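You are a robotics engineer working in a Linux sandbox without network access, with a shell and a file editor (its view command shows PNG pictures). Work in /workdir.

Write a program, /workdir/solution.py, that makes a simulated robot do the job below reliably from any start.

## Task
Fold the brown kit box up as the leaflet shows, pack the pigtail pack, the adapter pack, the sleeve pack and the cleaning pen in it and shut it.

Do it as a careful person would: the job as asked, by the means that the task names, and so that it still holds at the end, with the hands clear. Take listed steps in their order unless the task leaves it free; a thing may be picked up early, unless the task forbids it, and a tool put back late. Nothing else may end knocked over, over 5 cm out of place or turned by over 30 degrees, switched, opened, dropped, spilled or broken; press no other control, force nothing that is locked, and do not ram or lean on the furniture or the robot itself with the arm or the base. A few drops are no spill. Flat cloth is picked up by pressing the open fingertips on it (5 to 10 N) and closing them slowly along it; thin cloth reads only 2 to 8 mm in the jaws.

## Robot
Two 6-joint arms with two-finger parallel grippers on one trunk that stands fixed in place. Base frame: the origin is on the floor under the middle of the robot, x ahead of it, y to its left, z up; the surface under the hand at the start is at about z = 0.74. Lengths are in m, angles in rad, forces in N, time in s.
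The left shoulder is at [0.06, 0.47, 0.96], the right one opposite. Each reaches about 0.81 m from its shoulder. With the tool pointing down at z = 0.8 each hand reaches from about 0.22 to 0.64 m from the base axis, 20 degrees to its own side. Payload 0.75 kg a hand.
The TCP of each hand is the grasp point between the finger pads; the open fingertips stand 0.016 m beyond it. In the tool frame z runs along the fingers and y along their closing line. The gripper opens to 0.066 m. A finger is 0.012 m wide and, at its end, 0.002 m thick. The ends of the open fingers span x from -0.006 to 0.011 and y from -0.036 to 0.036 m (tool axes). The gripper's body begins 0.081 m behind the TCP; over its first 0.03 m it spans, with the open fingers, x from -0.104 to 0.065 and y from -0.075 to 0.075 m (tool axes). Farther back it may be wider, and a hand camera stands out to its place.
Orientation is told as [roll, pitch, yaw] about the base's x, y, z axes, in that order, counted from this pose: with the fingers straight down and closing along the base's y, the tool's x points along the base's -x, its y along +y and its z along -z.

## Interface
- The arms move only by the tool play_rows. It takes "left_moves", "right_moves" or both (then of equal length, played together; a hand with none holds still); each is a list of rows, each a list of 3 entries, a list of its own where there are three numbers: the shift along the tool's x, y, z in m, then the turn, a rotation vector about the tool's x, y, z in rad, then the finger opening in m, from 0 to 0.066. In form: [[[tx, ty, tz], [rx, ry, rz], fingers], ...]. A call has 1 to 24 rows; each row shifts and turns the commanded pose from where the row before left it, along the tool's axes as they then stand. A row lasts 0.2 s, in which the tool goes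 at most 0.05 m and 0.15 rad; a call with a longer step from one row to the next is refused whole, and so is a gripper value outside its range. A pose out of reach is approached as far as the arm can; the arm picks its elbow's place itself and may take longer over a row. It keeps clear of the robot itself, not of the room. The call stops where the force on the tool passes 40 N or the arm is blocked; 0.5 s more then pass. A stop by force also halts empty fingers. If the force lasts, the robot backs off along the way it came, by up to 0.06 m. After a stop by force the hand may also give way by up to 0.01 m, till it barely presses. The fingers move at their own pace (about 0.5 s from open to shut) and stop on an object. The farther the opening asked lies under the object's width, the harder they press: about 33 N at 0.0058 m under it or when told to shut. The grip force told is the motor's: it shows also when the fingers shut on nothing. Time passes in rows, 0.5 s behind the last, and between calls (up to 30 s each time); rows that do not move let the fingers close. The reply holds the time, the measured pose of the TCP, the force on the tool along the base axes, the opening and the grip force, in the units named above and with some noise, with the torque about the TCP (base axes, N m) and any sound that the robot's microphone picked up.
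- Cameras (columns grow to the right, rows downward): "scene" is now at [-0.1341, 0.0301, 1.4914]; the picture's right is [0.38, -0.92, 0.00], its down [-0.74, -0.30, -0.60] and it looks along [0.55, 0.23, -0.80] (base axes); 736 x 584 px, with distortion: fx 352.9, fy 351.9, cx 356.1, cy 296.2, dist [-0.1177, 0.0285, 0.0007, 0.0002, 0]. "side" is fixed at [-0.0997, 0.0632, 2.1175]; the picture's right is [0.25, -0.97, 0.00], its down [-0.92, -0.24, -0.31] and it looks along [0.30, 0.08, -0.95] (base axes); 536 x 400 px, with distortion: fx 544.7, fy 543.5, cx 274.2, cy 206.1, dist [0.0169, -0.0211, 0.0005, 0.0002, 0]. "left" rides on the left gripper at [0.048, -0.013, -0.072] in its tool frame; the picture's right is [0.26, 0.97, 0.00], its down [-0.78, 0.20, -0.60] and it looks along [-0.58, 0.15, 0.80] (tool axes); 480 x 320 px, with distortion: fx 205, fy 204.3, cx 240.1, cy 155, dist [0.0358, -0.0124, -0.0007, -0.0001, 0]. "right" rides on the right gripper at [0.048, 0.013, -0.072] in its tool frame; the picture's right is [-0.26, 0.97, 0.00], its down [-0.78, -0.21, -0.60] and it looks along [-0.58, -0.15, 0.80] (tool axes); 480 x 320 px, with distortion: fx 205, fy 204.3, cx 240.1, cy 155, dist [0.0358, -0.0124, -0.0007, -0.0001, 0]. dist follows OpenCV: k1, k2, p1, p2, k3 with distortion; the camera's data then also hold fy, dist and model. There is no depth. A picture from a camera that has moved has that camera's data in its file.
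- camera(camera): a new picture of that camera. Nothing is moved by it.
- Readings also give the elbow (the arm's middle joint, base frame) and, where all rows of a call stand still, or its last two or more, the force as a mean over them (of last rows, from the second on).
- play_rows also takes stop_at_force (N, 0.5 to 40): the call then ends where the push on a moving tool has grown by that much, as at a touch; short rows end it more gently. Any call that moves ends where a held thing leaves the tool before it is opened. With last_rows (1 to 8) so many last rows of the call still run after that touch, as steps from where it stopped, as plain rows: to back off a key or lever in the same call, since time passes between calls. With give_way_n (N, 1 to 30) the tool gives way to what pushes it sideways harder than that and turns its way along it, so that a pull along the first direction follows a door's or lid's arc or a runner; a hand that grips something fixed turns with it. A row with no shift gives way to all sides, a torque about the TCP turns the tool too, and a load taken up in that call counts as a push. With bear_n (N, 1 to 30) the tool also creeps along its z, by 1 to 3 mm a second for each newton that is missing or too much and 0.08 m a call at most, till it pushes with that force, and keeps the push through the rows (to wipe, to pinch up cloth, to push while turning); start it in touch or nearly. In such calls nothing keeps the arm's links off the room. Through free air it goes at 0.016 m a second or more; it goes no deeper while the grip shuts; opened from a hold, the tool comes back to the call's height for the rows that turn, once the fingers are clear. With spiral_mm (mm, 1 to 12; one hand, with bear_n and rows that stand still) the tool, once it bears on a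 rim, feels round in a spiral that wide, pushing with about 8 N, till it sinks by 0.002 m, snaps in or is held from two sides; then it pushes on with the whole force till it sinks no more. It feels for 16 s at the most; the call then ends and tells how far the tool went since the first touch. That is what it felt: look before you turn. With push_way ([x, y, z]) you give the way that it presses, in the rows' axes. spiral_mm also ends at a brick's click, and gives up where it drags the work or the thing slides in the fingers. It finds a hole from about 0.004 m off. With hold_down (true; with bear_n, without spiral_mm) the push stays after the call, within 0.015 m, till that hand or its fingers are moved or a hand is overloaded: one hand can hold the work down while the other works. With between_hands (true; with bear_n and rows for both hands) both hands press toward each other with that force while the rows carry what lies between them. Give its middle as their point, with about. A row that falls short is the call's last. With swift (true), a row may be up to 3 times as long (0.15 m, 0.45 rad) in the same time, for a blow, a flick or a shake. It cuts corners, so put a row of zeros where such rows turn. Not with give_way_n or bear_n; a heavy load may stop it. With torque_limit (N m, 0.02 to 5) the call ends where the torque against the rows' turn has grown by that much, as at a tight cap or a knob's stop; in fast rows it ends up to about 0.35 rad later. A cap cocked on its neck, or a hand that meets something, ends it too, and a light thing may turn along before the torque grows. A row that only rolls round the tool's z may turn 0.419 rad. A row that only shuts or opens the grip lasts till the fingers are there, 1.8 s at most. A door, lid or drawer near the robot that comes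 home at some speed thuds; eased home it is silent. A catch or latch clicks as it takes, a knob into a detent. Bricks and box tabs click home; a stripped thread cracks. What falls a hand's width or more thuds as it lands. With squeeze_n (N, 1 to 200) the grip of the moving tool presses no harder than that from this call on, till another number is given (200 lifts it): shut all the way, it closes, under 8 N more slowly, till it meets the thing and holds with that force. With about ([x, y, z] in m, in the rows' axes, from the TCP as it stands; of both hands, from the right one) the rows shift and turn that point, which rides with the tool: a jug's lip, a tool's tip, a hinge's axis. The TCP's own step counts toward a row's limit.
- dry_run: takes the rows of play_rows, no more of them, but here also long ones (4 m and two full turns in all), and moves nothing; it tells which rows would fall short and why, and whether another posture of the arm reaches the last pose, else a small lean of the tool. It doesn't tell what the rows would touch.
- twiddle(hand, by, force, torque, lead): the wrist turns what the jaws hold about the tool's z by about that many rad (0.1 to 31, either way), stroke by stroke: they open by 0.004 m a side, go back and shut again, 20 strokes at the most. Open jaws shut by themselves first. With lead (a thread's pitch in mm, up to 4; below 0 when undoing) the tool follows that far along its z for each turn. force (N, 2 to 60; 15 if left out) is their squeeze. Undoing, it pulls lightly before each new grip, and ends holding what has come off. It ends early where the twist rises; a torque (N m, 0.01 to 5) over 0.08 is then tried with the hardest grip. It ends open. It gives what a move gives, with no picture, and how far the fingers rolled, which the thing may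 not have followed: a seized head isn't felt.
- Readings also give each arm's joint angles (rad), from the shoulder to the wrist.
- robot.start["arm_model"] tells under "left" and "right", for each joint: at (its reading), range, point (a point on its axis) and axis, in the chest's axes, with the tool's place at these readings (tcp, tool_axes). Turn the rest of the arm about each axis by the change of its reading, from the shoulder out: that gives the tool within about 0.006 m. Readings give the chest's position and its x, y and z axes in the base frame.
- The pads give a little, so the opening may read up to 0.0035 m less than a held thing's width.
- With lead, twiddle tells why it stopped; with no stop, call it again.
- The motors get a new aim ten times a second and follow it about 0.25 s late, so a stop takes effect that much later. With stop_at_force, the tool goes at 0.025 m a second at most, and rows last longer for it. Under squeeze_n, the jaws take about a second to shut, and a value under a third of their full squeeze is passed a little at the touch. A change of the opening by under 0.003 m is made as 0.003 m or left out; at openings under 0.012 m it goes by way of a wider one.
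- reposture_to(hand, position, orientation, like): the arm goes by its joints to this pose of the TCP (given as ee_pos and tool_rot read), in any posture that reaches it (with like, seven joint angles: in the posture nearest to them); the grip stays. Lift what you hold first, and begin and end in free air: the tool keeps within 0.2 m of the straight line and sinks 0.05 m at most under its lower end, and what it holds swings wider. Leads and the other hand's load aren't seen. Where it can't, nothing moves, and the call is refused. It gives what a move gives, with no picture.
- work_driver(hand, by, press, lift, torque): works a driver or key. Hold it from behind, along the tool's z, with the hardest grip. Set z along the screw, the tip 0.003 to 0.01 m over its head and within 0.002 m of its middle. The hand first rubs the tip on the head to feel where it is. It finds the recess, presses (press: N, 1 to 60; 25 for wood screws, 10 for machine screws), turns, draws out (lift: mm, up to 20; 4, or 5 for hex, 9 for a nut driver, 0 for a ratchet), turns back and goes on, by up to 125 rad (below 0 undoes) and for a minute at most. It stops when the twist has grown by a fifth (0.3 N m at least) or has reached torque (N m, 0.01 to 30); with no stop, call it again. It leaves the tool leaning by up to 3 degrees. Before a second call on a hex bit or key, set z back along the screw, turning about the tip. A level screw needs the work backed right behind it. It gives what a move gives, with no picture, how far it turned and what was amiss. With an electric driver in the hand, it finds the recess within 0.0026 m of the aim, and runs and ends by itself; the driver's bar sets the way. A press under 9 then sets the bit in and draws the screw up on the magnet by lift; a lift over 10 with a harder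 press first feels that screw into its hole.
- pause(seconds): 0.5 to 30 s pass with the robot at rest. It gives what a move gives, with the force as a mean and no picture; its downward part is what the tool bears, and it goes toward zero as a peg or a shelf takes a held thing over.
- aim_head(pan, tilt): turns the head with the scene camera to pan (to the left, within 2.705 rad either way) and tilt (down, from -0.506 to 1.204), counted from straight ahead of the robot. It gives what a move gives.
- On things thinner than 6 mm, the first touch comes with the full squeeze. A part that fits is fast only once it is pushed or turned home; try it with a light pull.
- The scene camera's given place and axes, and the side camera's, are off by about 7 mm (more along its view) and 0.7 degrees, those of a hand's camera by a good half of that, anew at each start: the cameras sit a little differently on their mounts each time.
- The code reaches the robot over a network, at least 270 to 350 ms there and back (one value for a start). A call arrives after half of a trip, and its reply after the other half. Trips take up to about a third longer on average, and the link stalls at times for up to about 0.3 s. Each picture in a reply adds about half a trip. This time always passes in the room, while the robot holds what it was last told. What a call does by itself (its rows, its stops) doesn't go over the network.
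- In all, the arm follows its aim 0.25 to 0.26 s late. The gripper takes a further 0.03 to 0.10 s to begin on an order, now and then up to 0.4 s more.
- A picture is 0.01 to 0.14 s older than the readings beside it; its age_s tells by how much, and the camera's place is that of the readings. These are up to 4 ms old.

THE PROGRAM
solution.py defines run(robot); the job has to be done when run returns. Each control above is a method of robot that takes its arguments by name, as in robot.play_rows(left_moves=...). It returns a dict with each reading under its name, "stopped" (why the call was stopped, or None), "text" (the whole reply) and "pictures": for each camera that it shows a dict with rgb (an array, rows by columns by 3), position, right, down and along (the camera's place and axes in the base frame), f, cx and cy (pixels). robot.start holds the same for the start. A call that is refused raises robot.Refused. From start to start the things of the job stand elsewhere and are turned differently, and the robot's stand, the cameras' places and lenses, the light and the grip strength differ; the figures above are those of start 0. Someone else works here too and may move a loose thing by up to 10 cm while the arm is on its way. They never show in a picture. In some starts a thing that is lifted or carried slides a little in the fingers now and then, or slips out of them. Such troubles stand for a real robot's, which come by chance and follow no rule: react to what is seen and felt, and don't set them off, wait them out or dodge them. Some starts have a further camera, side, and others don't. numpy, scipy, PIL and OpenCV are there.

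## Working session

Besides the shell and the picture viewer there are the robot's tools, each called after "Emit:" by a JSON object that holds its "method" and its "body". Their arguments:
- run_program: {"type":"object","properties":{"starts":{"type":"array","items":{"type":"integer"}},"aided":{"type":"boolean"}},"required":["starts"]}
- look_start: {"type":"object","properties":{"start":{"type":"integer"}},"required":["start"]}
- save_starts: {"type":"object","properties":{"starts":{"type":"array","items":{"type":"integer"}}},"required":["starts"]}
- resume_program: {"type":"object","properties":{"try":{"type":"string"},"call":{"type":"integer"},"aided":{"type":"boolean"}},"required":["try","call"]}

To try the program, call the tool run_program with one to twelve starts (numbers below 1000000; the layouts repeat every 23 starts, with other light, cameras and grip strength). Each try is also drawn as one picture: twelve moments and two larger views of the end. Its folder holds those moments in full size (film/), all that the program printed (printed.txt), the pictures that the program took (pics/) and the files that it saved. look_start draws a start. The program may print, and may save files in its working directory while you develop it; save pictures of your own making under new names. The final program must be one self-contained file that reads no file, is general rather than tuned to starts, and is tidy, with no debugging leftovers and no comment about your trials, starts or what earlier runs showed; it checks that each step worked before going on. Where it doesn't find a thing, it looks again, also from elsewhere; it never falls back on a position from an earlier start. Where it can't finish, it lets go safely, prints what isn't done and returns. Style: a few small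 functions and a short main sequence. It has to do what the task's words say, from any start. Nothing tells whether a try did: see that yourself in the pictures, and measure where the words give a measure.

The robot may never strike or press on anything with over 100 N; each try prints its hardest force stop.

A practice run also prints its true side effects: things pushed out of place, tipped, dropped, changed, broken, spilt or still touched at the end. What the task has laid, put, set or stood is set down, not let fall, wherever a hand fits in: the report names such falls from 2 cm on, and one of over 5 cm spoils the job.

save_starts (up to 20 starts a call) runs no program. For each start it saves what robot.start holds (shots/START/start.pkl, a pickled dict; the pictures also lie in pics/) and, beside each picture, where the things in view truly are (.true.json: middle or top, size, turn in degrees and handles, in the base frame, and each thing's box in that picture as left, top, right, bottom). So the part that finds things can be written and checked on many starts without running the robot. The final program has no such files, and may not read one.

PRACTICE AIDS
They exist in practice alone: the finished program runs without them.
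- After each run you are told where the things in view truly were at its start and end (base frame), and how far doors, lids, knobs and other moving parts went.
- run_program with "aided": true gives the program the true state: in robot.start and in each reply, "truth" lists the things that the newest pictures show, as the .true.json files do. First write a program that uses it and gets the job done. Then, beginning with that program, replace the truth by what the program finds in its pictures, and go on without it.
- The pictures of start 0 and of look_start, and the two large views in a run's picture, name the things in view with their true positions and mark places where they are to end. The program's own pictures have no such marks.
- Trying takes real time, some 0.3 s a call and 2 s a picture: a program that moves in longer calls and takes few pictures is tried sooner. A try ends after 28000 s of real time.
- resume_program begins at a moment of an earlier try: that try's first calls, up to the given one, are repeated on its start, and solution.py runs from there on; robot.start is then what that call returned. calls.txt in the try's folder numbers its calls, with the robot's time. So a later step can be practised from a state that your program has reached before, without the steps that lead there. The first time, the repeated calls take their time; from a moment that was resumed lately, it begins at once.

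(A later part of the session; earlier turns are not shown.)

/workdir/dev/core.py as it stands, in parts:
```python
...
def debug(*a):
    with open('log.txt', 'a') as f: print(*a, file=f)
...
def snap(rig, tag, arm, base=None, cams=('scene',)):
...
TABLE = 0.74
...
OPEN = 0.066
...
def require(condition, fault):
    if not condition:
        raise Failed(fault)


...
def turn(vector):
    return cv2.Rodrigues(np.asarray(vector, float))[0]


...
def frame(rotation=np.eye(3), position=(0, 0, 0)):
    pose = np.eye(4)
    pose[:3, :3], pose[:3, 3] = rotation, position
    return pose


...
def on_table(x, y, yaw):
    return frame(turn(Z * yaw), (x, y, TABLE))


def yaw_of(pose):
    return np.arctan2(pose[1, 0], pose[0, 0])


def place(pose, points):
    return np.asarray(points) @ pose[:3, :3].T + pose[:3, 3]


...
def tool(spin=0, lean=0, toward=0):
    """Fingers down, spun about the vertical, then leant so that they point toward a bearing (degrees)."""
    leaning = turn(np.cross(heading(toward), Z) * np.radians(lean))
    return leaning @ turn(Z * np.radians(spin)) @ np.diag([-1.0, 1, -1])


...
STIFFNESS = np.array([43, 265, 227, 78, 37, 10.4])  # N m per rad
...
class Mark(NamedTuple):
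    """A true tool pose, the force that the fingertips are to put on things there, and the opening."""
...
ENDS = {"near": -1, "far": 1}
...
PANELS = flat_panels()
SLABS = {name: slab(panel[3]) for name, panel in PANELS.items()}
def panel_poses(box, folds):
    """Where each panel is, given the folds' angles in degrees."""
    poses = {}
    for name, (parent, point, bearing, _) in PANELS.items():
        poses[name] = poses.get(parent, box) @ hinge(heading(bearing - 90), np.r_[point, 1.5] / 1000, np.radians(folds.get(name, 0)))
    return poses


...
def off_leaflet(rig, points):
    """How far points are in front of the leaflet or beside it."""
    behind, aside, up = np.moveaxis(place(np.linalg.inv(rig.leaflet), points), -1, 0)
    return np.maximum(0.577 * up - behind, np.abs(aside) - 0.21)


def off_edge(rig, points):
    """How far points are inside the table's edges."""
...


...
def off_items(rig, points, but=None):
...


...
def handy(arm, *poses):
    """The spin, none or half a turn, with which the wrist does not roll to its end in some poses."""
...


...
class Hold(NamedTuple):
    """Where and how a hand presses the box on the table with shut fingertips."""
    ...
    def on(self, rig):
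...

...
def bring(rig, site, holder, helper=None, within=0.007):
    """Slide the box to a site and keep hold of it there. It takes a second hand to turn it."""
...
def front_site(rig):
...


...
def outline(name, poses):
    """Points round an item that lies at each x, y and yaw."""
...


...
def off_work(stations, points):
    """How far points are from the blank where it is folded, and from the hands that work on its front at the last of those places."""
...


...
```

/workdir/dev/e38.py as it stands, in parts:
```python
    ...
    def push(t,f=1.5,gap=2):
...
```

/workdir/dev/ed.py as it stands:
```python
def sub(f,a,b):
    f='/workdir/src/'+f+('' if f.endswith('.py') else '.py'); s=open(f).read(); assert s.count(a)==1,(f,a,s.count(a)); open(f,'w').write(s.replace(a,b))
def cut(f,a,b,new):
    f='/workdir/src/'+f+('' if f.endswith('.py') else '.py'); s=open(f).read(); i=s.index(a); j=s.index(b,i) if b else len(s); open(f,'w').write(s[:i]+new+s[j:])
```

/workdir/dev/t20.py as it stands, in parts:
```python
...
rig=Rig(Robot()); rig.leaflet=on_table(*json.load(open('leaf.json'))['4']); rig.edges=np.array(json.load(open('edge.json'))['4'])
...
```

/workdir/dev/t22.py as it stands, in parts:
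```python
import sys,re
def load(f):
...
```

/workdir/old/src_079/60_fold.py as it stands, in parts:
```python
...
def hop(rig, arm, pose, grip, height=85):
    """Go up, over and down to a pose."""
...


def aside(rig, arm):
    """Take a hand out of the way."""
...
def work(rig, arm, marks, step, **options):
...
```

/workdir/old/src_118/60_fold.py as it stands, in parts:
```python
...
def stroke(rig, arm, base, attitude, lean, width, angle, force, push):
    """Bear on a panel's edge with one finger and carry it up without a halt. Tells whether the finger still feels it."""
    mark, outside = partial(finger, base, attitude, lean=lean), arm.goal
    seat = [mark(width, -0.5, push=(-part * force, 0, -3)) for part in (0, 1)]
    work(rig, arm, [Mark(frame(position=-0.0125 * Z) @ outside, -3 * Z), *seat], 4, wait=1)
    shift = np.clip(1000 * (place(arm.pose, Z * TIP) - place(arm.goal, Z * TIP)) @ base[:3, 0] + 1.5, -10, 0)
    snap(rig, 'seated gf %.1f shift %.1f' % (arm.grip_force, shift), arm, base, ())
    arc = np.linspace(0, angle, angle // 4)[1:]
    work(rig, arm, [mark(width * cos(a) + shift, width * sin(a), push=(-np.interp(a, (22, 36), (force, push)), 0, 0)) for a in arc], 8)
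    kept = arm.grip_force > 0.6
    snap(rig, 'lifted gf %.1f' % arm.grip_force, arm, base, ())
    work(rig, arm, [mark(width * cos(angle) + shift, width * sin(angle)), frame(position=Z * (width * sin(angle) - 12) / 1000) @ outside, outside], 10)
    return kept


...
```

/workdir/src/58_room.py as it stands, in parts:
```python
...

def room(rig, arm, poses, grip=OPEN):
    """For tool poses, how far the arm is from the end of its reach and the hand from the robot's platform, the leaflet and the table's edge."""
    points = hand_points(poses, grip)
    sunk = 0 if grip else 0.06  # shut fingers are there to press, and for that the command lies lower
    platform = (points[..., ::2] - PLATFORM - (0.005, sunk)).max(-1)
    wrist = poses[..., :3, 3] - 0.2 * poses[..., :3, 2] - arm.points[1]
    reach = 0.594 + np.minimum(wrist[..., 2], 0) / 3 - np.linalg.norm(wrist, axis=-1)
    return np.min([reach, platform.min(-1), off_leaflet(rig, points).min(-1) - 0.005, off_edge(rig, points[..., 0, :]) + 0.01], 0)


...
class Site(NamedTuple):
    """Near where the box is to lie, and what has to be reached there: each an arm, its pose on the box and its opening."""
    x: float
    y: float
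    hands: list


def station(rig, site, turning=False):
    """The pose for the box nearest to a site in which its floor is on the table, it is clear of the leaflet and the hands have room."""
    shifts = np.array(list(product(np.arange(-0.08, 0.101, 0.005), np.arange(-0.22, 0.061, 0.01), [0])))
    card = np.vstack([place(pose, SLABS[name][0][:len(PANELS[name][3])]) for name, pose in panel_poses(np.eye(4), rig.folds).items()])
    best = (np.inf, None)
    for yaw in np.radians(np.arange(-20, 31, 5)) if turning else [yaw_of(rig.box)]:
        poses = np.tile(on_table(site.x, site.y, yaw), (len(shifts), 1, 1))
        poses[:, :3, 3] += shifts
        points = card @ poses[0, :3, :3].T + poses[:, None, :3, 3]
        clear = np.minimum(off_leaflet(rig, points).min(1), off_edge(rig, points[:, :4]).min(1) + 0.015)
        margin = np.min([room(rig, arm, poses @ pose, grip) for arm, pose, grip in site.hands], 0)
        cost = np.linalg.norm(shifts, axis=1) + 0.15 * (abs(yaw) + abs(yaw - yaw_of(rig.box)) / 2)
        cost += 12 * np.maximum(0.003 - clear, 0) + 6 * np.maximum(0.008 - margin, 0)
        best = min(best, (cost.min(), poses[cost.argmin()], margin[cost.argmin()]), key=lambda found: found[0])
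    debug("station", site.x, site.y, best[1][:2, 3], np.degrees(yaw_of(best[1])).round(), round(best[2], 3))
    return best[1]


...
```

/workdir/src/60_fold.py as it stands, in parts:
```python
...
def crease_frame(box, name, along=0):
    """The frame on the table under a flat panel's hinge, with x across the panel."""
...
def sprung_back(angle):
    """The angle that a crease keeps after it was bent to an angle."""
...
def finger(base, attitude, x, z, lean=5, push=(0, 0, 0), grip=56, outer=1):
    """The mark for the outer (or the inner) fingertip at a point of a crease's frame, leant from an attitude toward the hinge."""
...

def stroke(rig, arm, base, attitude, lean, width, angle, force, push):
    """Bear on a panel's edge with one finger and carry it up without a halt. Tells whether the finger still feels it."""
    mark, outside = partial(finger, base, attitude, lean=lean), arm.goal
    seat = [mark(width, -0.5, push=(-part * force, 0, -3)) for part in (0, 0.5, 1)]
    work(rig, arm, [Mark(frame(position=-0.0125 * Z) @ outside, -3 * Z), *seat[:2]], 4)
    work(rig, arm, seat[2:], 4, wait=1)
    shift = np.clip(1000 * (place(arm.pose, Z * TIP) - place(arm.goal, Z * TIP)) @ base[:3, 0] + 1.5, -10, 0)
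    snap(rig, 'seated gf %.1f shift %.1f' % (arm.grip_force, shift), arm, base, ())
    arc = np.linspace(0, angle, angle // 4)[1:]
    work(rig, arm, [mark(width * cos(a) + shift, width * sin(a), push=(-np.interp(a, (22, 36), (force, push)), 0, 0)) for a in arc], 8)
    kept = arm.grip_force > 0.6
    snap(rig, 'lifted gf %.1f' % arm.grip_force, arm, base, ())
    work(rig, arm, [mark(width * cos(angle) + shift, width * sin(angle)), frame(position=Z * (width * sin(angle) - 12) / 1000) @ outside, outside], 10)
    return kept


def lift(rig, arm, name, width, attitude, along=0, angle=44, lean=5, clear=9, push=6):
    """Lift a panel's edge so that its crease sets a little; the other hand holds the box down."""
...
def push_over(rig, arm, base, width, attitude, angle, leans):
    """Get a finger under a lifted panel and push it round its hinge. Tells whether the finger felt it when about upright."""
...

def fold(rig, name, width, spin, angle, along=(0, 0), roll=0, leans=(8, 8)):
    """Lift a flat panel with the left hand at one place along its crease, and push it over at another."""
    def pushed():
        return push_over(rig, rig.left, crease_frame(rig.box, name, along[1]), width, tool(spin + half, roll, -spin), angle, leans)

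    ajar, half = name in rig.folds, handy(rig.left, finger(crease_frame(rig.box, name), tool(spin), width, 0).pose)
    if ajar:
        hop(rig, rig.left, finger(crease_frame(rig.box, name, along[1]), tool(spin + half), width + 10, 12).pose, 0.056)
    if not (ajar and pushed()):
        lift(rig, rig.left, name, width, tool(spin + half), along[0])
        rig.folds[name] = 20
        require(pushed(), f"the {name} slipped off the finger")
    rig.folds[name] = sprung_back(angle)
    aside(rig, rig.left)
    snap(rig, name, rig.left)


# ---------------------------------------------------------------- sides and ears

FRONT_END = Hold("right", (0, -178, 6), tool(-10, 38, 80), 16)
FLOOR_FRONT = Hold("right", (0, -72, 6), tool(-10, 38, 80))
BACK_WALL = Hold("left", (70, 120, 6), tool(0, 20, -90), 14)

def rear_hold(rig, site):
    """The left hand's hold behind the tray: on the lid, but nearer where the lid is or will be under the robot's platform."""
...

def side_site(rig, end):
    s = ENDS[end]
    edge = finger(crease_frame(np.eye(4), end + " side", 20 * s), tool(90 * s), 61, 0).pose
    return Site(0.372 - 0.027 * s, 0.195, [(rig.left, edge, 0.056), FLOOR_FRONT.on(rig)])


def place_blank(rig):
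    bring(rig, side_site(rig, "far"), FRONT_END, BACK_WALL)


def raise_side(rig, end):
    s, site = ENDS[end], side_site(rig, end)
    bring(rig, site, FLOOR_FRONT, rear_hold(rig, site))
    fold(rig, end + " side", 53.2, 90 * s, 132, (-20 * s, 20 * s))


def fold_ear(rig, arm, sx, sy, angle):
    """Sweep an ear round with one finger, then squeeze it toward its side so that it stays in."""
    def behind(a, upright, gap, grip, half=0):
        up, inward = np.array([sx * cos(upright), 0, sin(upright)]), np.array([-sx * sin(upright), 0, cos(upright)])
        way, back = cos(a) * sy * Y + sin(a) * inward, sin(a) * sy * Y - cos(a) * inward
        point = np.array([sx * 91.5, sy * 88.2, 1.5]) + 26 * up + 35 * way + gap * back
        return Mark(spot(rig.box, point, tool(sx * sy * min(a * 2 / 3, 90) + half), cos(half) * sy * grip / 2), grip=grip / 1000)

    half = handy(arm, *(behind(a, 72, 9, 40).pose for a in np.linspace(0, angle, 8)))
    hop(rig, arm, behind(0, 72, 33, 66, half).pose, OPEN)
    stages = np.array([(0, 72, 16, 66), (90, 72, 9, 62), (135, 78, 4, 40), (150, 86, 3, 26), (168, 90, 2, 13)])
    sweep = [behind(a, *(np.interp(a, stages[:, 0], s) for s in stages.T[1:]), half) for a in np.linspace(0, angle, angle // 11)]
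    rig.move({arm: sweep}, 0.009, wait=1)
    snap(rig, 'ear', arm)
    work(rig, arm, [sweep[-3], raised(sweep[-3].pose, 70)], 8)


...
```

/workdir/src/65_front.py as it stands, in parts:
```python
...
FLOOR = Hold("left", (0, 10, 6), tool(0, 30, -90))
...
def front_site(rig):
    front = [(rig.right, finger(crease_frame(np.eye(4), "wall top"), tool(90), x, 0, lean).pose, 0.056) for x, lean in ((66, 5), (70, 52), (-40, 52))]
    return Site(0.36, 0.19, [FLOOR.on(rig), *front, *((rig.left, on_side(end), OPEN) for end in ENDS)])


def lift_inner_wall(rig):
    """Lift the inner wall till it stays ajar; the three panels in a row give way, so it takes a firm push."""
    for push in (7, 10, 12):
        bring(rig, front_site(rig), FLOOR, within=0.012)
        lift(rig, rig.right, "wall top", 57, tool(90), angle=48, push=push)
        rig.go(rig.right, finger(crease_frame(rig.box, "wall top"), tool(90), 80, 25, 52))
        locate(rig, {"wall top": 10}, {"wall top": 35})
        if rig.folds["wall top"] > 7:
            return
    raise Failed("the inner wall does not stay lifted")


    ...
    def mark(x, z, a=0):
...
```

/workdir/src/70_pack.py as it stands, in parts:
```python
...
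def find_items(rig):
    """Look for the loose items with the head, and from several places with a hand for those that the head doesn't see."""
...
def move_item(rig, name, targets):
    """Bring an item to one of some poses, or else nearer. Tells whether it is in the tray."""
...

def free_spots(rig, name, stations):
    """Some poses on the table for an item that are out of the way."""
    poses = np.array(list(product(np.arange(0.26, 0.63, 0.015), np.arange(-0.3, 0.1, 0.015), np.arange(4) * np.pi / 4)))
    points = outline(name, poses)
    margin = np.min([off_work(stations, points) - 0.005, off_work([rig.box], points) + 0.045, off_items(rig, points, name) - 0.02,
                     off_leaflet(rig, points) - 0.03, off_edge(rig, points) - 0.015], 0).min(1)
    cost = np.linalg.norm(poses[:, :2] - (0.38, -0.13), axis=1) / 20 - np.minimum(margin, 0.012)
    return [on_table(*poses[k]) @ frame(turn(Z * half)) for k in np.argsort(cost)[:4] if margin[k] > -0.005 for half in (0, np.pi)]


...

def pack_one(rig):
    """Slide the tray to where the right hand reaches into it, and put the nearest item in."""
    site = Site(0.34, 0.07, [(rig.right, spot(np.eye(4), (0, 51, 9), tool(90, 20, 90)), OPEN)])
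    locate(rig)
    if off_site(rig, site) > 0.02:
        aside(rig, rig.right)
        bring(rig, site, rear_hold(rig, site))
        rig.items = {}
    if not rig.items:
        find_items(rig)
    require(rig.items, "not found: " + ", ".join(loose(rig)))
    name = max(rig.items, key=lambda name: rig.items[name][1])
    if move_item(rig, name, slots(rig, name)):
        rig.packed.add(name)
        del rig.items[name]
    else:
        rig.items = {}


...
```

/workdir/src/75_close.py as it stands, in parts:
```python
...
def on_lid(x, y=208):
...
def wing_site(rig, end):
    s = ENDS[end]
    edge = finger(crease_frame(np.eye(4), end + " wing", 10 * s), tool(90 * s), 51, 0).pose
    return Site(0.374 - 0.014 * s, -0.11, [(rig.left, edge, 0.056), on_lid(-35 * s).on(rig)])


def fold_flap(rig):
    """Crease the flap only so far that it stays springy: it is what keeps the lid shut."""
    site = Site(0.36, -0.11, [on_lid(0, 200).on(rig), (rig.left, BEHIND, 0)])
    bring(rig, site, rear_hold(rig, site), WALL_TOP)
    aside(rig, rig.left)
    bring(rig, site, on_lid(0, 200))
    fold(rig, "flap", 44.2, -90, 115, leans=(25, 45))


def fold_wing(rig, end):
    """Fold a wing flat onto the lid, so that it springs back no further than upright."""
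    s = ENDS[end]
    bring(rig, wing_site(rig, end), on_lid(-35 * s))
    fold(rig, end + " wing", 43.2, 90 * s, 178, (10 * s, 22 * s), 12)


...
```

```bash
cd /workdir/dev; python3 - <<'E'
from ed import *
sub('60_fold.py','''    seat = [mark(width, -0.5, push=(-part * force, 0, -3)) for part in (0, 0.5, 1)]
    work(rig, arm, [Mark(frame(position=-0.0125 * Z) @ outside, -3 * Z), *seat[:2]], 4)
    work(rig, arm, seat[2:], 4, wait=1)
''','''    seat = [mark(width, -0.5, push=(-part * force, 0, -3)) for part in (0, 1)]
    work(rig, arm, [Mark(frame(position=-0.0125 * Z) @ outside, -3 * Z), *seat], 4, wait=1)
''')
sub('58_room.py','''def room(rig, arm, poses, grip=OPEN):
    """For tool poses, how far the arm is from the end of its reach and the hand from the robot's platform, the leaflet and the table's edge."""
''','''def give(arm, poses, push):
    """How far an arm's soft first joint yields to a push along the fingers' closing line."""
    radius = (poses[..., :3, 3] - arm.points[0]) * (1, 1, 0)
    return push * np.abs(np.cross(radius, poses[..., :3, 1]) @ Z) * np.linalg.norm(radius, axis=-1) / STIFFNESS[0]


def room(rig, arm, poses, grip=OPEN, push=0):
    """For tool poses, how far the arm is from the end of its reach and of its give, and the hand from the platform, the leaflet and the table's edge."""
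''')
sub('58_room.py','''    return np.min([reach, platform.min(-1),''','''    return np.min([reach, 0.065 - give(arm, poses, push), platform.min(-1),''')
sub('58_room.py','''each an arm, its pose on the box and its opening."""
    x: float
    y: float
    hands: list
''','''each an arm, its pose on the box, its opening and maybe its push."""
    x: float
    y: float
    hands: list

    def room(self, rig, boxes):
        return np.min([room(rig, arm, boxes @ pose, *rest) for arm, pose, *rest in self.hands], 0)
''')
sub('58_room.py','''np.min([room(rig, arm, poses @ pose, grip) for arm, pose, grip in site.hands], 0)''','site.room(rig, poses)')
sub('60_fold.py','''def stroke(''','''def at_edge(arm, name, width, spin, along=0):
    """What a site has to leave room for if a panel is to be lifted there."""
    return arm, finger(crease_frame(np.eye(4), name, along), tool(spin), width + 8, 0).pose, 0.056, 11


def stroke(''')
cut('60_fold.py','def fold(rig','# ---------------------------------------------------------------- sides','''def fold(rig, arm, name, width, spin, angle, along=(0, 0), roll=0, leans=(8, 8)):
    """Lift a flat panel at one place along its crease, and push it over at another."""
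    def pushed():
        return push_over(rig, arm, crease_frame(rig.box, name, along[1]), width, tool(spin + half, roll, -spin), angle, leans)

    ajar, half = name in rig.folds, handy(arm, finger(crease_frame(rig.box, name), tool(spin), width, 0).pose)
    if ajar:
        hop(rig, arm, finger(crease_frame(rig.box, name, along[1]), tool(spin + half), width + 10, 12).pose, 0.056)
    if not (ajar and pushed()):
        lift(rig, arm, name, width, tool(spin + half), along[0])
        rig.folds[name] = 20
        require(pushed(), f"the {name} slipped off the finger")
    rig.folds[name] = sprung_back(angle)
    aside(rig, arm)
    snap(rig, name, arm)


''')
sub('60_fold.py','''BACK_WALL =''','''FLOOR_BACK = Hold("left", (0, 72, 6), tool(-20, 38, -110))
BACK_WALL =''')
cut('60_fold.py','def side_site','def fold_ear(','''def side_site(rig, end):
    """Where a side is raised: by the left hand, or else by the right where only that has room."""
    s, x = ENDS[end], 0.372 - 0.027 * ENDS[end]
    usual = Site(x, 0.195, [at_edge(rig.left, end + " side", 53, 90 * s, 20 * s), FLOOR_FRONT.on(rig)])
    swapped = Site(x, 0.195, [at_edge(rig.right, end + " side", 53, -90 * s, -20 * s), FLOOR_BACK.on(rig)])
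    return max(usual, swapped, key=lambda site: min(site.room(rig, station(rig, site, True)) + 0.01 * (site is usual), 0))


def place_blank(rig):
    bring(rig, side_site(rig, "far"), FRONT_END, BACK_WALL)


def raise_side(rig, end):
    site = side_site(rig, end)
    arm = site.hands[0][0]
    s, holds = (ENDS[end], (FLOOR_FRONT, rear_hold(rig, site))) if arm is rig.left else (-ENDS[end], (FLOOR_BACK, FRONT_END))
    aside(rig, arm)
    bring(rig, site, *holds)
    fold(rig, arm, end + " side", 53.2, 90 * s, 132, (-20 * s, 20 * s))


''')
sub('75_close.py','''    edge = finger(crease_frame(np.eye(4), end + " wing", 10 * s), tool(90 * s), 51, 0).pose
    return Site(0.374 - 0.014 * s, -0.11, [(rig.left, edge, 0.056), on_lid(-35 * s).on(rig)])''','''    return Site(0.374 - 0.014 * s, -0.11, [at_edge(rig.left, end + " wing", 43, 90 * s, 10 * s), on_lid(-35 * s).on(rig)])''')
sub('75_close.py','fold(rig, "flap"','fold(rig, rig.left, "flap"')
sub('75_close.py','fold(rig, end + " wing"','fold(rig, rig.left, end + " wing"')
sub('65_front.py','''for x, lean in ((66, 5), (70, 52), (-40, 52))]
    return Site(0.36, 0.19, [FLOOR.on(rig), *front,''','''for x, lean in ((70, 52), (-40, 52))]
    return Site(0.36, 0.19, [FLOOR.on(rig), at_edge(rig.right, "wall top", 57, 90), *front,''')
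E
cat t20.py; cd ..; ./mk.py; python3 dev/fake.py -v 4 | grep -v "pressed\|lag\|^items" | awk '!s[$0]++' | cut -c1-220 | grep -v "WRIST"
```

```text
import sys; sys.path.insert(0,'/workdir/dev')
import u, json, numpy as np
from core import *
import core as C
C.debug=lambda *a:None
class Robot: start=u.start(4)
rig=Rig(Robot()); rig.leaflet=on_table(*json.load(open('leaf.json'))['4']); rig.edges=np.array(json.load(open('edge.json'))['4'])
def scan(name,x,y,hands,folds={}):
    rig.folds=folds; out=[]
    for yaw in (10,15,20,25,30,35,40,45,50):
        rig.box=on_table(.3,.1,np.radians(yaw)); b=station(rig,Site(x,y,hands))
        card=np.vstack([place(b@p,SLABS[n][0]) for n,p in panel_poses(np.eye(4),folds).items()])
        out.append('%d:(%d,%d)%+d/%+d'%(yaw,*(b[:2,3]*1e3),1e3*min(room(rig,a,b@p,g) for a,p,g in hands),1e3*off_leaflet(rig,card).min()))
    print('%-12s'%name,*out)
I=np.eye(4)
if __name__=='__main__':
  for e in ENDS: s=side_site(rig,e); scan(e,*s)
  for sx in(-1,1):
    for sy in (-1,1): scan('ear %d %d'%(sx,sy),.36,.195,[FRONT_END.on(rig),(rig.left,spot(I,(131*sx,90*sy,20),tool()),OPEN),(rig.left,spot(I,(70*sx,65*sy,20),tool(90*sx*sy)),.03)])
  scan('front',*front_site(rig))
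  scan('pack',0.34, 0.07, [(rig.right, spot(np.eye(4), (0, 51, 9), tool(90, 20, 90)), OPEN)])
station 0.345 0.195 [0.28  0.115] 30.0 0.022
station 0.345 0.195 [ 0.37  -0.025] 10.0 -0.047
station 0.399 0.195 [0.379 0.045] 30.0 -0.004
station 0.399 0.195 [0.364 0.055] 30.0 0.009
station 0.36 0.19 [0.37 0.01] 20.0 0.009
blocking [(np.float64(-0.099), 'cleaning pen'), (np.float64(-0.062), 'adapter pack')] [('cleaning pen', array([ 0.62 , -0.045])), ('adapter pack', array([ 0.62 , -0.075]))]
blocking [(np.float64(-0.096), 'cleaning pen'), (np.float64(-0.062), 'adapter pack')] [('cleaning pen', array([ 0.62 , -0.045])), ('adapter pack', array([ 0.62 , -0.075]))]
blocking [(np.float64(-0.097), 'cleaning pen'), (np.float64(-0.062), 'adapter pack')] [('cleaning pen', array([ 0.62 , -0.045])), ('adapter pack', array([ 0.62 , -0.075]))]
blocking [(np.float64(-0.105), 'cleaning pen'), (np.float64(-0.062), 'adapter pack')] [('cleaning pen', array([ 0.62 , -0.045])), ('adapter pack', array([ 0.62 , -0.075]))]
station 0.345 0.195 [0.27  0.175] 32.0 0.03
station 0.399 0.195 [0.384 0.045] 32.0 -0.003
station 0.36 0.195 [0.335 0.085] 32.0 0.015
station 0.36 0.195 [0.335 0.075] 30.0 0.005
station 0.36 0.195 [0.305 0.105] 32.0 0.045
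station 0.36 0.195 [0.29  0.105] 30.0 0.052
station 0.36 0.195 [0.42  0.025] 32.0 0.01
station 0.36 0.195 [0.42  0.015] 30.0 0.01
station 0.36 0.195 [0.305 0.105] 32.0 0.039
station 0.36 0.195 [0.29  0.105] 30.0 0.047
station 0.36 0.19 [0.355 0.07 ] 32.0 -0.01
   squeezed -2 0.010000000000000002 5
station 0.34 0.07 [0.33 0.06] 32.0 0.008
station 0.34 0.07 [0.325 0.06 ] 25.0 0.013
station 0.36 -0.11 [ 0.445 -0.11 ] 20.0 0.012
station 0.36 -0.11 [ 0.415 -0.08 ] 20.0 0.02
station 0.388 -0.11 [ 0.463 -0.13 ] 20.0 0.006
station 0.375 -0.11 [ 0.43 -0.07] 20.0 -0.003
layout 4 about 917 s draw-cle draw-cle draw-cle draw-cle draw-cle draw-cle draw-cle draw-cle pigL adaR cleR sleR (17 s)
    0.002 LIMIT r press:1128<hold:1138<bring:1174<fold_wing:1752
    0.001 LIMIT r slide:1160<bring:1181<fold_wing:1752
```

```bash
cd /workdir/dev; python3 - <<'E'
from ed import *
sub('60_fold.py','''min(site.room(rig, station(rig, site, True)) + 0.01 * (site is usual), 0))''','''min(site.room(rig, station(rig, site, True)), 0))''')
E
cd ..; ./mk.py; cd dev; cat > t24.py <<'E'
from t20 import *
import cv2
rig.folds={}; rig.box=on_table(.272,.097,np.radians(32))
L=json.load(open('lay.json'))['4']; rig.items={n:np.array([p[0],p[1],np.radians(p[2])]) for n,p in L.items() if 'box' not in n}
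st=[station(rig,s,True) for s in (side_site(rig,'far'),side_site(rig,'near'),front_site(rig))]
xs,ys=np.arange(.75,.05,-.001),np.arange(.5,-.4,-.001); P=np.stack([*np.meshgrid(xs,ys,indexing='ij'),np.full((len(xs),len(ys)),TABLE)],-1)
im=np.full((*P.shape[:2],3),255,np.uint8); im[off_edge(rig,P)<0]=60; im[off_leaflet(rig,P)<0]=(200,100,100); im[P[...,0]<.16]//=2
im[(off_work(st,P)<0)]=im[(off_work(st,P)<0)]*.7
px=lambda p:(int(1000*(.5-p[1])),int(1000*(.75-p[0])))
for b,c in zip(st,((255,0,0),(0,160,0),(0,0,255))):
    for n,p in panel_poses(b,{}).items(): cv2.polylines(im,[np.array([px(q) for q in place(p,SLABS[n][0][:len(PANELS[n][3])])])],True,c)
for n,p in rig.items.items(): cv2.polylines(im,[np.array([px(q) for q in outline(n,p)[0][[0,2,8,6]]])],True,(0,140,255),2)
for a in rig.arms:
    for r in (.59,.66): cv2.circle(im,px(a.points[1]),int(1000*r),(200,0,200))
cv2.imwrite('a.png',im); print([(b[:2,3],np.degrees(yaw_of(b))) for b in st])
E
python3 t24.py
```

```text
[(array([0.28 , 0.115]), np.float64(29.999999999999996)), (array([0.364, 0.055]), np.float64(29.999999999999996)), (array([0.37, 0.01]), np.float64(20.0))]
```

View /workdir/dev/a.png

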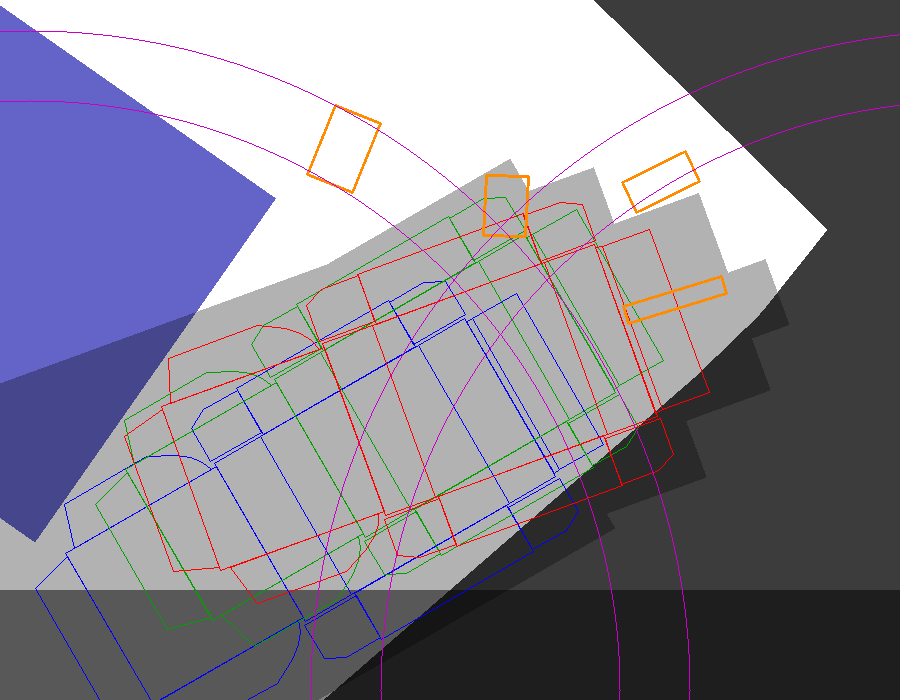

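```bash
cd /workdir/dev; python3 - <<'E'
from ed import *
sub('70_pack.py','''off_edge(rig, points) - 0.015], 0).min(1)
    cost = np.linalg.norm(poses[:, :2] - (0.38, -0.13), axis=1) / 20 - np.minimum(margin, 0.012)
''','''off_edge(rig, points) - 0.015], 0).min(1)
    margin = np.minimum(margin, 0.62 - np.linalg.norm(poses[:, :2] - rig.right.points[1, :2], axis=1))
    cost = np.linalg.norm(poses[:, :2] - (0.38, -0.13), axis=1) / 20 - np.minimum(margin, 0.012)
''')
sub('70_pack.py','''    return [on_table(*poses[k]) @''','''    debug('   spots', name, [(poses[k].round(3), margin[k].round(3)) for k in np.argsort(cost)[:2]])
    return [on_table(*poses[k]) @''')
E
cd ..; ./mk.py; python3 dev/fake.py -v 4 | grep -v "pressed\|lag\|^items" | awk '!s[$0]++' | cut -c1-220 | grep -v "WRIST"
```

```text
station 0.345 0.195 [0.28  0.115] 30.0 0.022
station 0.345 0.195 [ 0.37  -0.025] 10.0 -0.047
station 0.399 0.195 [0.379 0.045] 30.0 -0.004
station 0.399 0.195 [0.364 0.055] 30.0 0.009
station 0.36 0.19 [0.37 0.01] 20.0 0.009
   spots cleaning pen [(array([ 0.56 , -0.255,  0.785]), np.float64(-0.002)), (array([ 0.59 , -0.225,  0.785]), np.float64(-0.002))]
   spots adapter pack [(array([ 0.515, -0.255,  1.571]), np.float64(-0.002)), (array([ 0.53 , -0.255,  2.356]), np.float64(-0.001))]
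blocking [(np.float64(-0.099), 'cleaning pen'), (np.float64(-0.054), 'adapter pack')] [('cleaning pen', array([ 0.56 , -0.255])), ('adapter pack', array([ 0.515, -0.255]))]
   spots adapter pack [(array([ 0.515, -0.24 ,  0.785]), np.float64(-0.012)), (array([ 0.5 , -0.24,  0.  ]), np.float64(-0.017))]
blocking [(np.float64(-0.054), 'adapter pack')] []
station 0.345 0.195 [0.27  0.175] 32.0 0.03
station 0.399 0.195 [0.364 0.065] 32.0 0.012
station 0.36 0.195 [0.335 0.085] 32.0 0.015
station 0.36 0.195 [0.335 0.075] 30.0 0.005
station 0.36 0.195 [0.305 0.105] 32.0 0.045
station 0.36 0.195 [0.29  0.105] 30.0 0.052
station 0.36 0.195 [0.42  0.025] 32.0 0.01
station 0.36 0.195 [0.42  0.015] 30.0 0.01
station 0.36 0.195 [0.305 0.105] 32.0 0.039
station 0.36 0.195 [0.29  0.105] 30.0 0.047
station 0.36 0.19 [0.355 0.07 ] 32.0 -0.01
   squeezed -2 0.010000000000000002 5
station 0.34 0.07 [0.33 0.06] 32.0 0.008
station 0.34 0.07 [0.325 0.06 ] 25.0 0.013
station 0.36 -0.11 [ 0.445 -0.11 ] 20.0 0.012
station 0.36 -0.11 [ 0.415 -0.08 ] 20.0 0.02
station 0.388 -0.11 [ 0.463 -0.13 ] 20.0 0.006
station 0.375 -0.11 [ 0.43 -0.07] 20.0 -0.003
layout 4 about 831 s cleR pigL adaR sleR cleR (12 s)
    0.002 LIMIT r press:1128<hold:1138<bring:1174<fold_wing:1754
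    0.001 LIMIT r slide:1160<bring:1181<fold_wing:1754
```

```bash
cd /workdir/dev; python3 - <<'E'
from ed import *
sub('70_pack.py','''    margin = np.minimum(margin, 0.62 - np.linalg.norm(poses[:, :2] - rig.right.points[1, :2], axis=1))
''','''    shoulder = min((arm.points[1, :2] for arm in rig.arms), key=lambda point: np.linalg.norm(point - rig.items[name][:2]) + 0.02 * (point[1] < 0))
    margin = np.minimum(margin, 0.62 - np.linalg.norm(poses[:, :2] - shoulder, axis=1))
''')
sub('70_pack.py','np.arange(-0.3, 0.1, 0.015)','np.arange(-0.3, 0.25, 0.015)')
E
cd ..; ./mk.py; python3 dev/fake.py -v 4 | grep -v "pressed\|lag\|^items\|^station" | awk '!s[$0]++' | cut -c1-220 | grep -v "WRIST"
```

```text
   spots cleaning pen [(array([ 0.56 , -0.255,  0.785]), np.float64(-0.002)), (array([ 0.59 , -0.225,  0.785]), np.float64(-0.002))]
   spots adapter pack [(array([0.545, 0.12 , 2.356]), np.float64(-0.009)), (array([0.515, 0.18 , 2.356]), np.float64(-0.007))]
blocking [(np.float64(-0.099), 'cleaning pen'), (np.float64(-0.054), 'adapter pack')] [('cleaning pen', array([ 0.56 , -0.255]))]
blocking [(np.float64(-0.054), 'adapter pack')] []
   squeezed -2 0.010000000000000002 5
layout 4 about 831 s cleR pigL adaR sleR cleR (12 s)
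    0.002 LIMIT r press:1128<hold:1138<bring:1174<fold_wing:1755
    0.001 LIMIT r slide:1160<bring:1181<fold_wing:1755
```

```bash
cd /workdir/dev; python3 - <<'E'
from ed import *
cut('70_pack.py','def free_spots','def pack_one','''def free_spots(rig, name, stations, least):
    """Some poses on the table for an item that are out of the way by at least some margin."""
    poses = np.array(list(product(np.arange(0.26, 0.63, 0.015), np.arange(-0.3, 0.25, 0.015), np.arange(4) * np.pi / 4)))
    points = outline(name, poses)
    shoulder = (rig.right if rig.items[name][1] < -0.03 else rig.left).points[1, :2]
    margin = np.min([off_work(stations, points) - 0.005, off_work([rig.box], points) + 0.045, off_items(rig, points, name) - 0.02,
                     off_leaflet(rig, points) - 0.03, off_edge(rig, points) - 0.015], 0).min(1)
    margin = np.minimum(margin, 0.62 - np.min([np.linalg.norm(poses[:, :2] - arm.points[1, :2], axis=1) for arm in rig.arms], 0))
    cost = np.linalg.norm(poses[:, :2] - (0.38, -0.13), axis=1) / 20 - np.minimum(margin, 0.012)
    debug('   spots', name, [(poses[k].round(3), margin[k].round(3)) for k in np.argsort(cost)[:2]])
    return [on_table(*poses[k]) @ frame(turn(Z * half)) for k in np.argsort(cost)[:4] if margin[k] > least for half in (0, np.pi)]


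def clear_table(rig):
    """Move the items that lie where the blank is to be folded."""
    stations = [station(rig, site, True) for site in (side_site(rig, "far"), side_site(rig, "near"), front_site(rig))]
    find_items(rig)
    for _ in range(8):
        blocking = sorted((off_work(stations, outline(name, pose)).min(), name) for name, pose in rig.items.items())
        moves = [(name, spots) for gap, name in blocking if gap < 0 and (spots := free_spots(rig, name, stations, max(gap, -0.012)))]
        debug('blocking', [(round(g, 3), n) for g, n in blocking if g < 0], [(n, s[0][:2, 3]) for n, s in moves])
        if not moves:
            break
        move_item(rig, *moves[0])
        find_items(rig)
    aside(rig, rig.right)


''')
sub('70_pack.py','''    shoulder = (rig.right if rig.items[name][1] < -0.03 else rig.left).points[1, :2]
''','')
sub('65_front.py','''        bring(rig, front_site(rig), FLOOR, within=0.012)
        lift(''','''        bring(rig, front_site(rig), FLOOR, None if "wall top" in rig.folds else FRONT_END, 0.012)
        lift(''')
E
cd ..; ./mk.py; python3 dev/fake.py -v 4 | grep -v "pressed\|lag\|^items" | awk '!s[$0]++' | cut -c1-220
```

```text
station 0.345 0.195 [0.28  0.115] 30.0 0.022
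station 0.345 0.195 [ 0.37  -0.025] 10.0 -0.047
station 0.399 0.195 [0.379 0.045] 30.0 -0.004
station 0.399 0.195 [0.364 0.055] 30.0 0.009
station 0.36 0.19 [0.37 0.01] 20.0 0.009
   spots cleaning pen [(array([ 0.56 , -0.255,  0.785]), np.float64(-0.002)), (array([0.56 , 0.105, 2.356]), np.float64(0.001))]
   spots adapter pack [(array([ 0.515, -0.255,  1.571]), np.float64(-0.002)), (array([ 0.53 , -0.255,  2.356]), np.float64(-0.001))]
blocking [(np.float64(-0.099), 'cleaning pen'), (np.float64(-0.054), 'adapter pack')] [('cleaning pen', array([ 0.56 , -0.255])), ('adapter pack', array([ 0.515, -0.255]))]
   spots adapter pack [(array([ 0.515, -0.24 ,  0.785]), np.float64(-0.012)), (array([0.545, 0.12 , 2.356]), np.float64(-0.009))]
blocking [(np.float64(-0.054), 'adapter pack')] [('adapter pack', array([0.545, 0.12 ]))]
blocking [(np.float64(-0.003), 'adapter pack')] []
station 0.345 0.195 [0.27  0.175] 32.0 0.03
station 0.399 0.195 [0.364 0.065] 32.0 0.012
station 0.36 0.195 [0.335 0.085] 32.0 0.015
station 0.36 0.195 [0.335 0.075] 30.0 0.005
station 0.36 0.195 [0.305 0.105] 32.0 0.045
station 0.36 0.195 [0.29  0.105] 30.0 0.052
station 0.36 0.195 [0.42  0.025] 32.0 0.01
station 0.36 0.195 [0.42  0.015] 30.0 0.01
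station 0.36 0.195 [0.305 0.105] 32.0 0.039
station 0.36 0.195 [0.29  0.105] 30.0 0.047
   squeezed -2 0.010000000000000002 5
station 0.34 0.07 [0.325 0.04 ] 20.0 0.032
station 0.36 -0.11 [ 0.445 -0.11 ] 20.0 0.012
station 0.36 -0.11 [ 0.415 -0.08 ] 20.0 0.02
station 0.388 -0.11 [ 0.463 -0.13 ] 20.0 0.006
station 0.375 -0.11 [ 0.43 -0.07] 20.0 -0.003
layout 4 about 851 s cleR adaL pigL adaL sleR cleR (15 s)
    0.285 WRIST l let_go:1060<crease_wall_top:1412
    0.285 WRIST l press:1126<hold:1138<bring:1174<lock_front:1505
    0.285 WRIST l let_go:1060<hop:1065<pinch_side:1455<lock_front:1508
    0.3 WRIST l hop:1068<hold:1136<bring:1174<pack_one:1701<pack:1719
    0.277 WRIST l press:1126<hold:1138<bring:1174<pack_one:1701<pack:1719
    0.273 WRIST l press:1128<hold:1138<bring:1174<pack_one:1701<pack:1719
    0.232 WRIST l slide:1160<bring:1181<pack_one:1701<pack:1719
    0.23 WRIST l slide:1165<bring:1181<pack_one:1701<pack:1719
    0.234 WRIST l let_go:1060<aside:1086<find_items:1537<pack_one:1704<pack:1719
    0.257 WRIST l hop:1068<hold:1136<bring:1174<fold_flap:1745
    0.241 WRIST l press:1126<hold:1138<bring:1174<fold_flap:1745
    0.23 WRIST l press:1128<hold:1138<bring:1174<fold_flap:1745
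    0.232 WRIST l slide:1160<bring:1181<fold_flap:1745
    0.248 WRIST l push_over:1254<pushed:1268<fold:1276<fold_flap:1748
    0.294 WRIST l push_over:1261<pushed:1268<fold:1276<fold_flap:1748
    0.002 LIMIT r press:1128<hold:1138<bring:1174<fold_wing:1754
    0.001 LIMIT r slide:1160<bring:1181<fold_wing:1754
    0.231 WRIST l swing_lid:1812<shut:1869
    0.273 WRIST l swing_lid:1817<shut:1869
    0.299 WRIST l swing_lid:1824<shut:1869
    0.234 WRIST l tuck:1855<shut:1870
```

```bash
cd /workdir; (python3 dev/fake.py -v 0 1 2 3 5 6 7 8 9 10 11 > /tmp/a1.txt &  python3 dev/fake.py -v 12 13 14 15 16 17 18 19 20 21 22 > /tmp/a2.txt; wait); cat /tmp/a1.txt /tmp/a2.txt > /tmp/after.txt; python3 dev/t22.py /tmp/after.txt | cut -c1-200
```

```text
== /tmp/after.txt
0 about 825 s pigR sleR cleR adaR adaR cleR pigR sleR  | 345/195:-80,-220,0 399/195:-15,-30,30
1 about 745 s sleR adaR cleR sleR pigR  | 345/195:-80,-220,0 399/195:-15,-30,30
       4 0.128 WRIST r press<hold<bring<place_blank
2 about 752 s sleR cleR sleR adaR pigR  | 345/195:-70,-220,5 399/195:-15,-30,30 345/195:-80,-220,0
3 about 727 s cleR sleR adaR pigR | 345/195:-70,-210,10 399/195:-15,-30,30 345/195:-80,-220,0
5 about 728 s cleR pigR adaR sleR | 345/195:-80,-220,0 399/195:-15,-30,30
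6 about 799 s adaR sleR draw-pig pigR cleR sleL adaR  | 345/195:-70,-210,10 399/195:-15,-30,30 345/195:-80,-220,0
7 about 742 s cleR sleR pigR cleR adaR  | 345/195:-70,-220,5 399/195:-15,-30,30 345/195:-80,-220,0
8 about 752 s adaR adaR cleR pigR sleR  | 345/195:-70,-220,5 399/195:-15,-30,30 345/195:-80,-220,0
9 about 746 s adaR draw-cle cleR pigR sleR | 345/195:-70,-210,10 399/195:-15,-30,30 345/195:-80,-220,0
10 about 786 s cleR draw-ada draw-ada adaR pigR cleR sleR | 345/195:-70,-220,5 399/195:-15,-30,30 345/195:-80,-220,0
11 about 742 s cleR adaR cleR pigR sleR | 345/195:-80,-220,0 399/195:-15,-30,30
       4 0.158 WRIST r press<hold<bring<place_blank
12 about 758 s pigR adaR cleR pigR sleR  | 345/195:-70,-210,10 399/195:-20,-20,5 399/195:-15,-120,5 345/195:-80,-220,0 399/195:-15,-90,20 36/195:-20,+0,0
13 about 800 s draw-pig draw-pig pigR cleR pigR sleR adaR cleR  | 345/195:-80,-220,0 399/195:-35,-30,30 399/195:-20,-30,30
14 about 726 s pigR sleR adaR cleR | 345/195:-70,-210,10 399/195:-15,-30,30 345/195:-80,-220,0
15 about 792 s cleR sleR draw-pig pigR sleR adaR cleR  | 345/195:-70,-210,10 399/195:-15,-30,30 345/195:-80,-220,0
16 about 751 s draw-cle cleR pigR adaR sleR | 345/195:-70,-210,10 399/195:+5,-10,5 399/195:-30,-30,30 345/195:-80,-220,0 399/195:-15,-30,30
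17 about 754 s cleR adaR cleR sleR pigR  | 345/195:-70,-220,5 399/195:-15,-30,30 345/195:-80,-220,0
18 about 770 s adaR sleR sleR pigR cleR adaR  | 345/195:-80,-220,0 399/195:-15,-30,30
19 about 730 s adaR cleR pigR sleR | 345/195:-70,-210,10 399/195:-15,-30,30 345/195:-80,-220,0
20 about 783 s adaR cleR sleR cleR adaR pigR  | 345/195:-70,-210,10 399/195:+0,-70,5 399/195:-5,-120,15 345/195:-80,-220,0 399/195:-15,-60,25 36/195:-25,+0,0
21 about 762 s pigR adaR cleR sleR | 345/195:-70,-210,10 399/195:+5,-20,10 399/195:-25,-30,30 345/195:-80,-220,0 399/195:+0,-10,5 399/195:-15,-30,30 36/195:+0,+0,5
22 about 807 s draw-pig pigR sleR adaR pigR sleR adaR cleR  | 345/195:-80,-220,0 399/195:+5,-10,5 399/195:+5,-60,25 399/195:-15,-30,30
```

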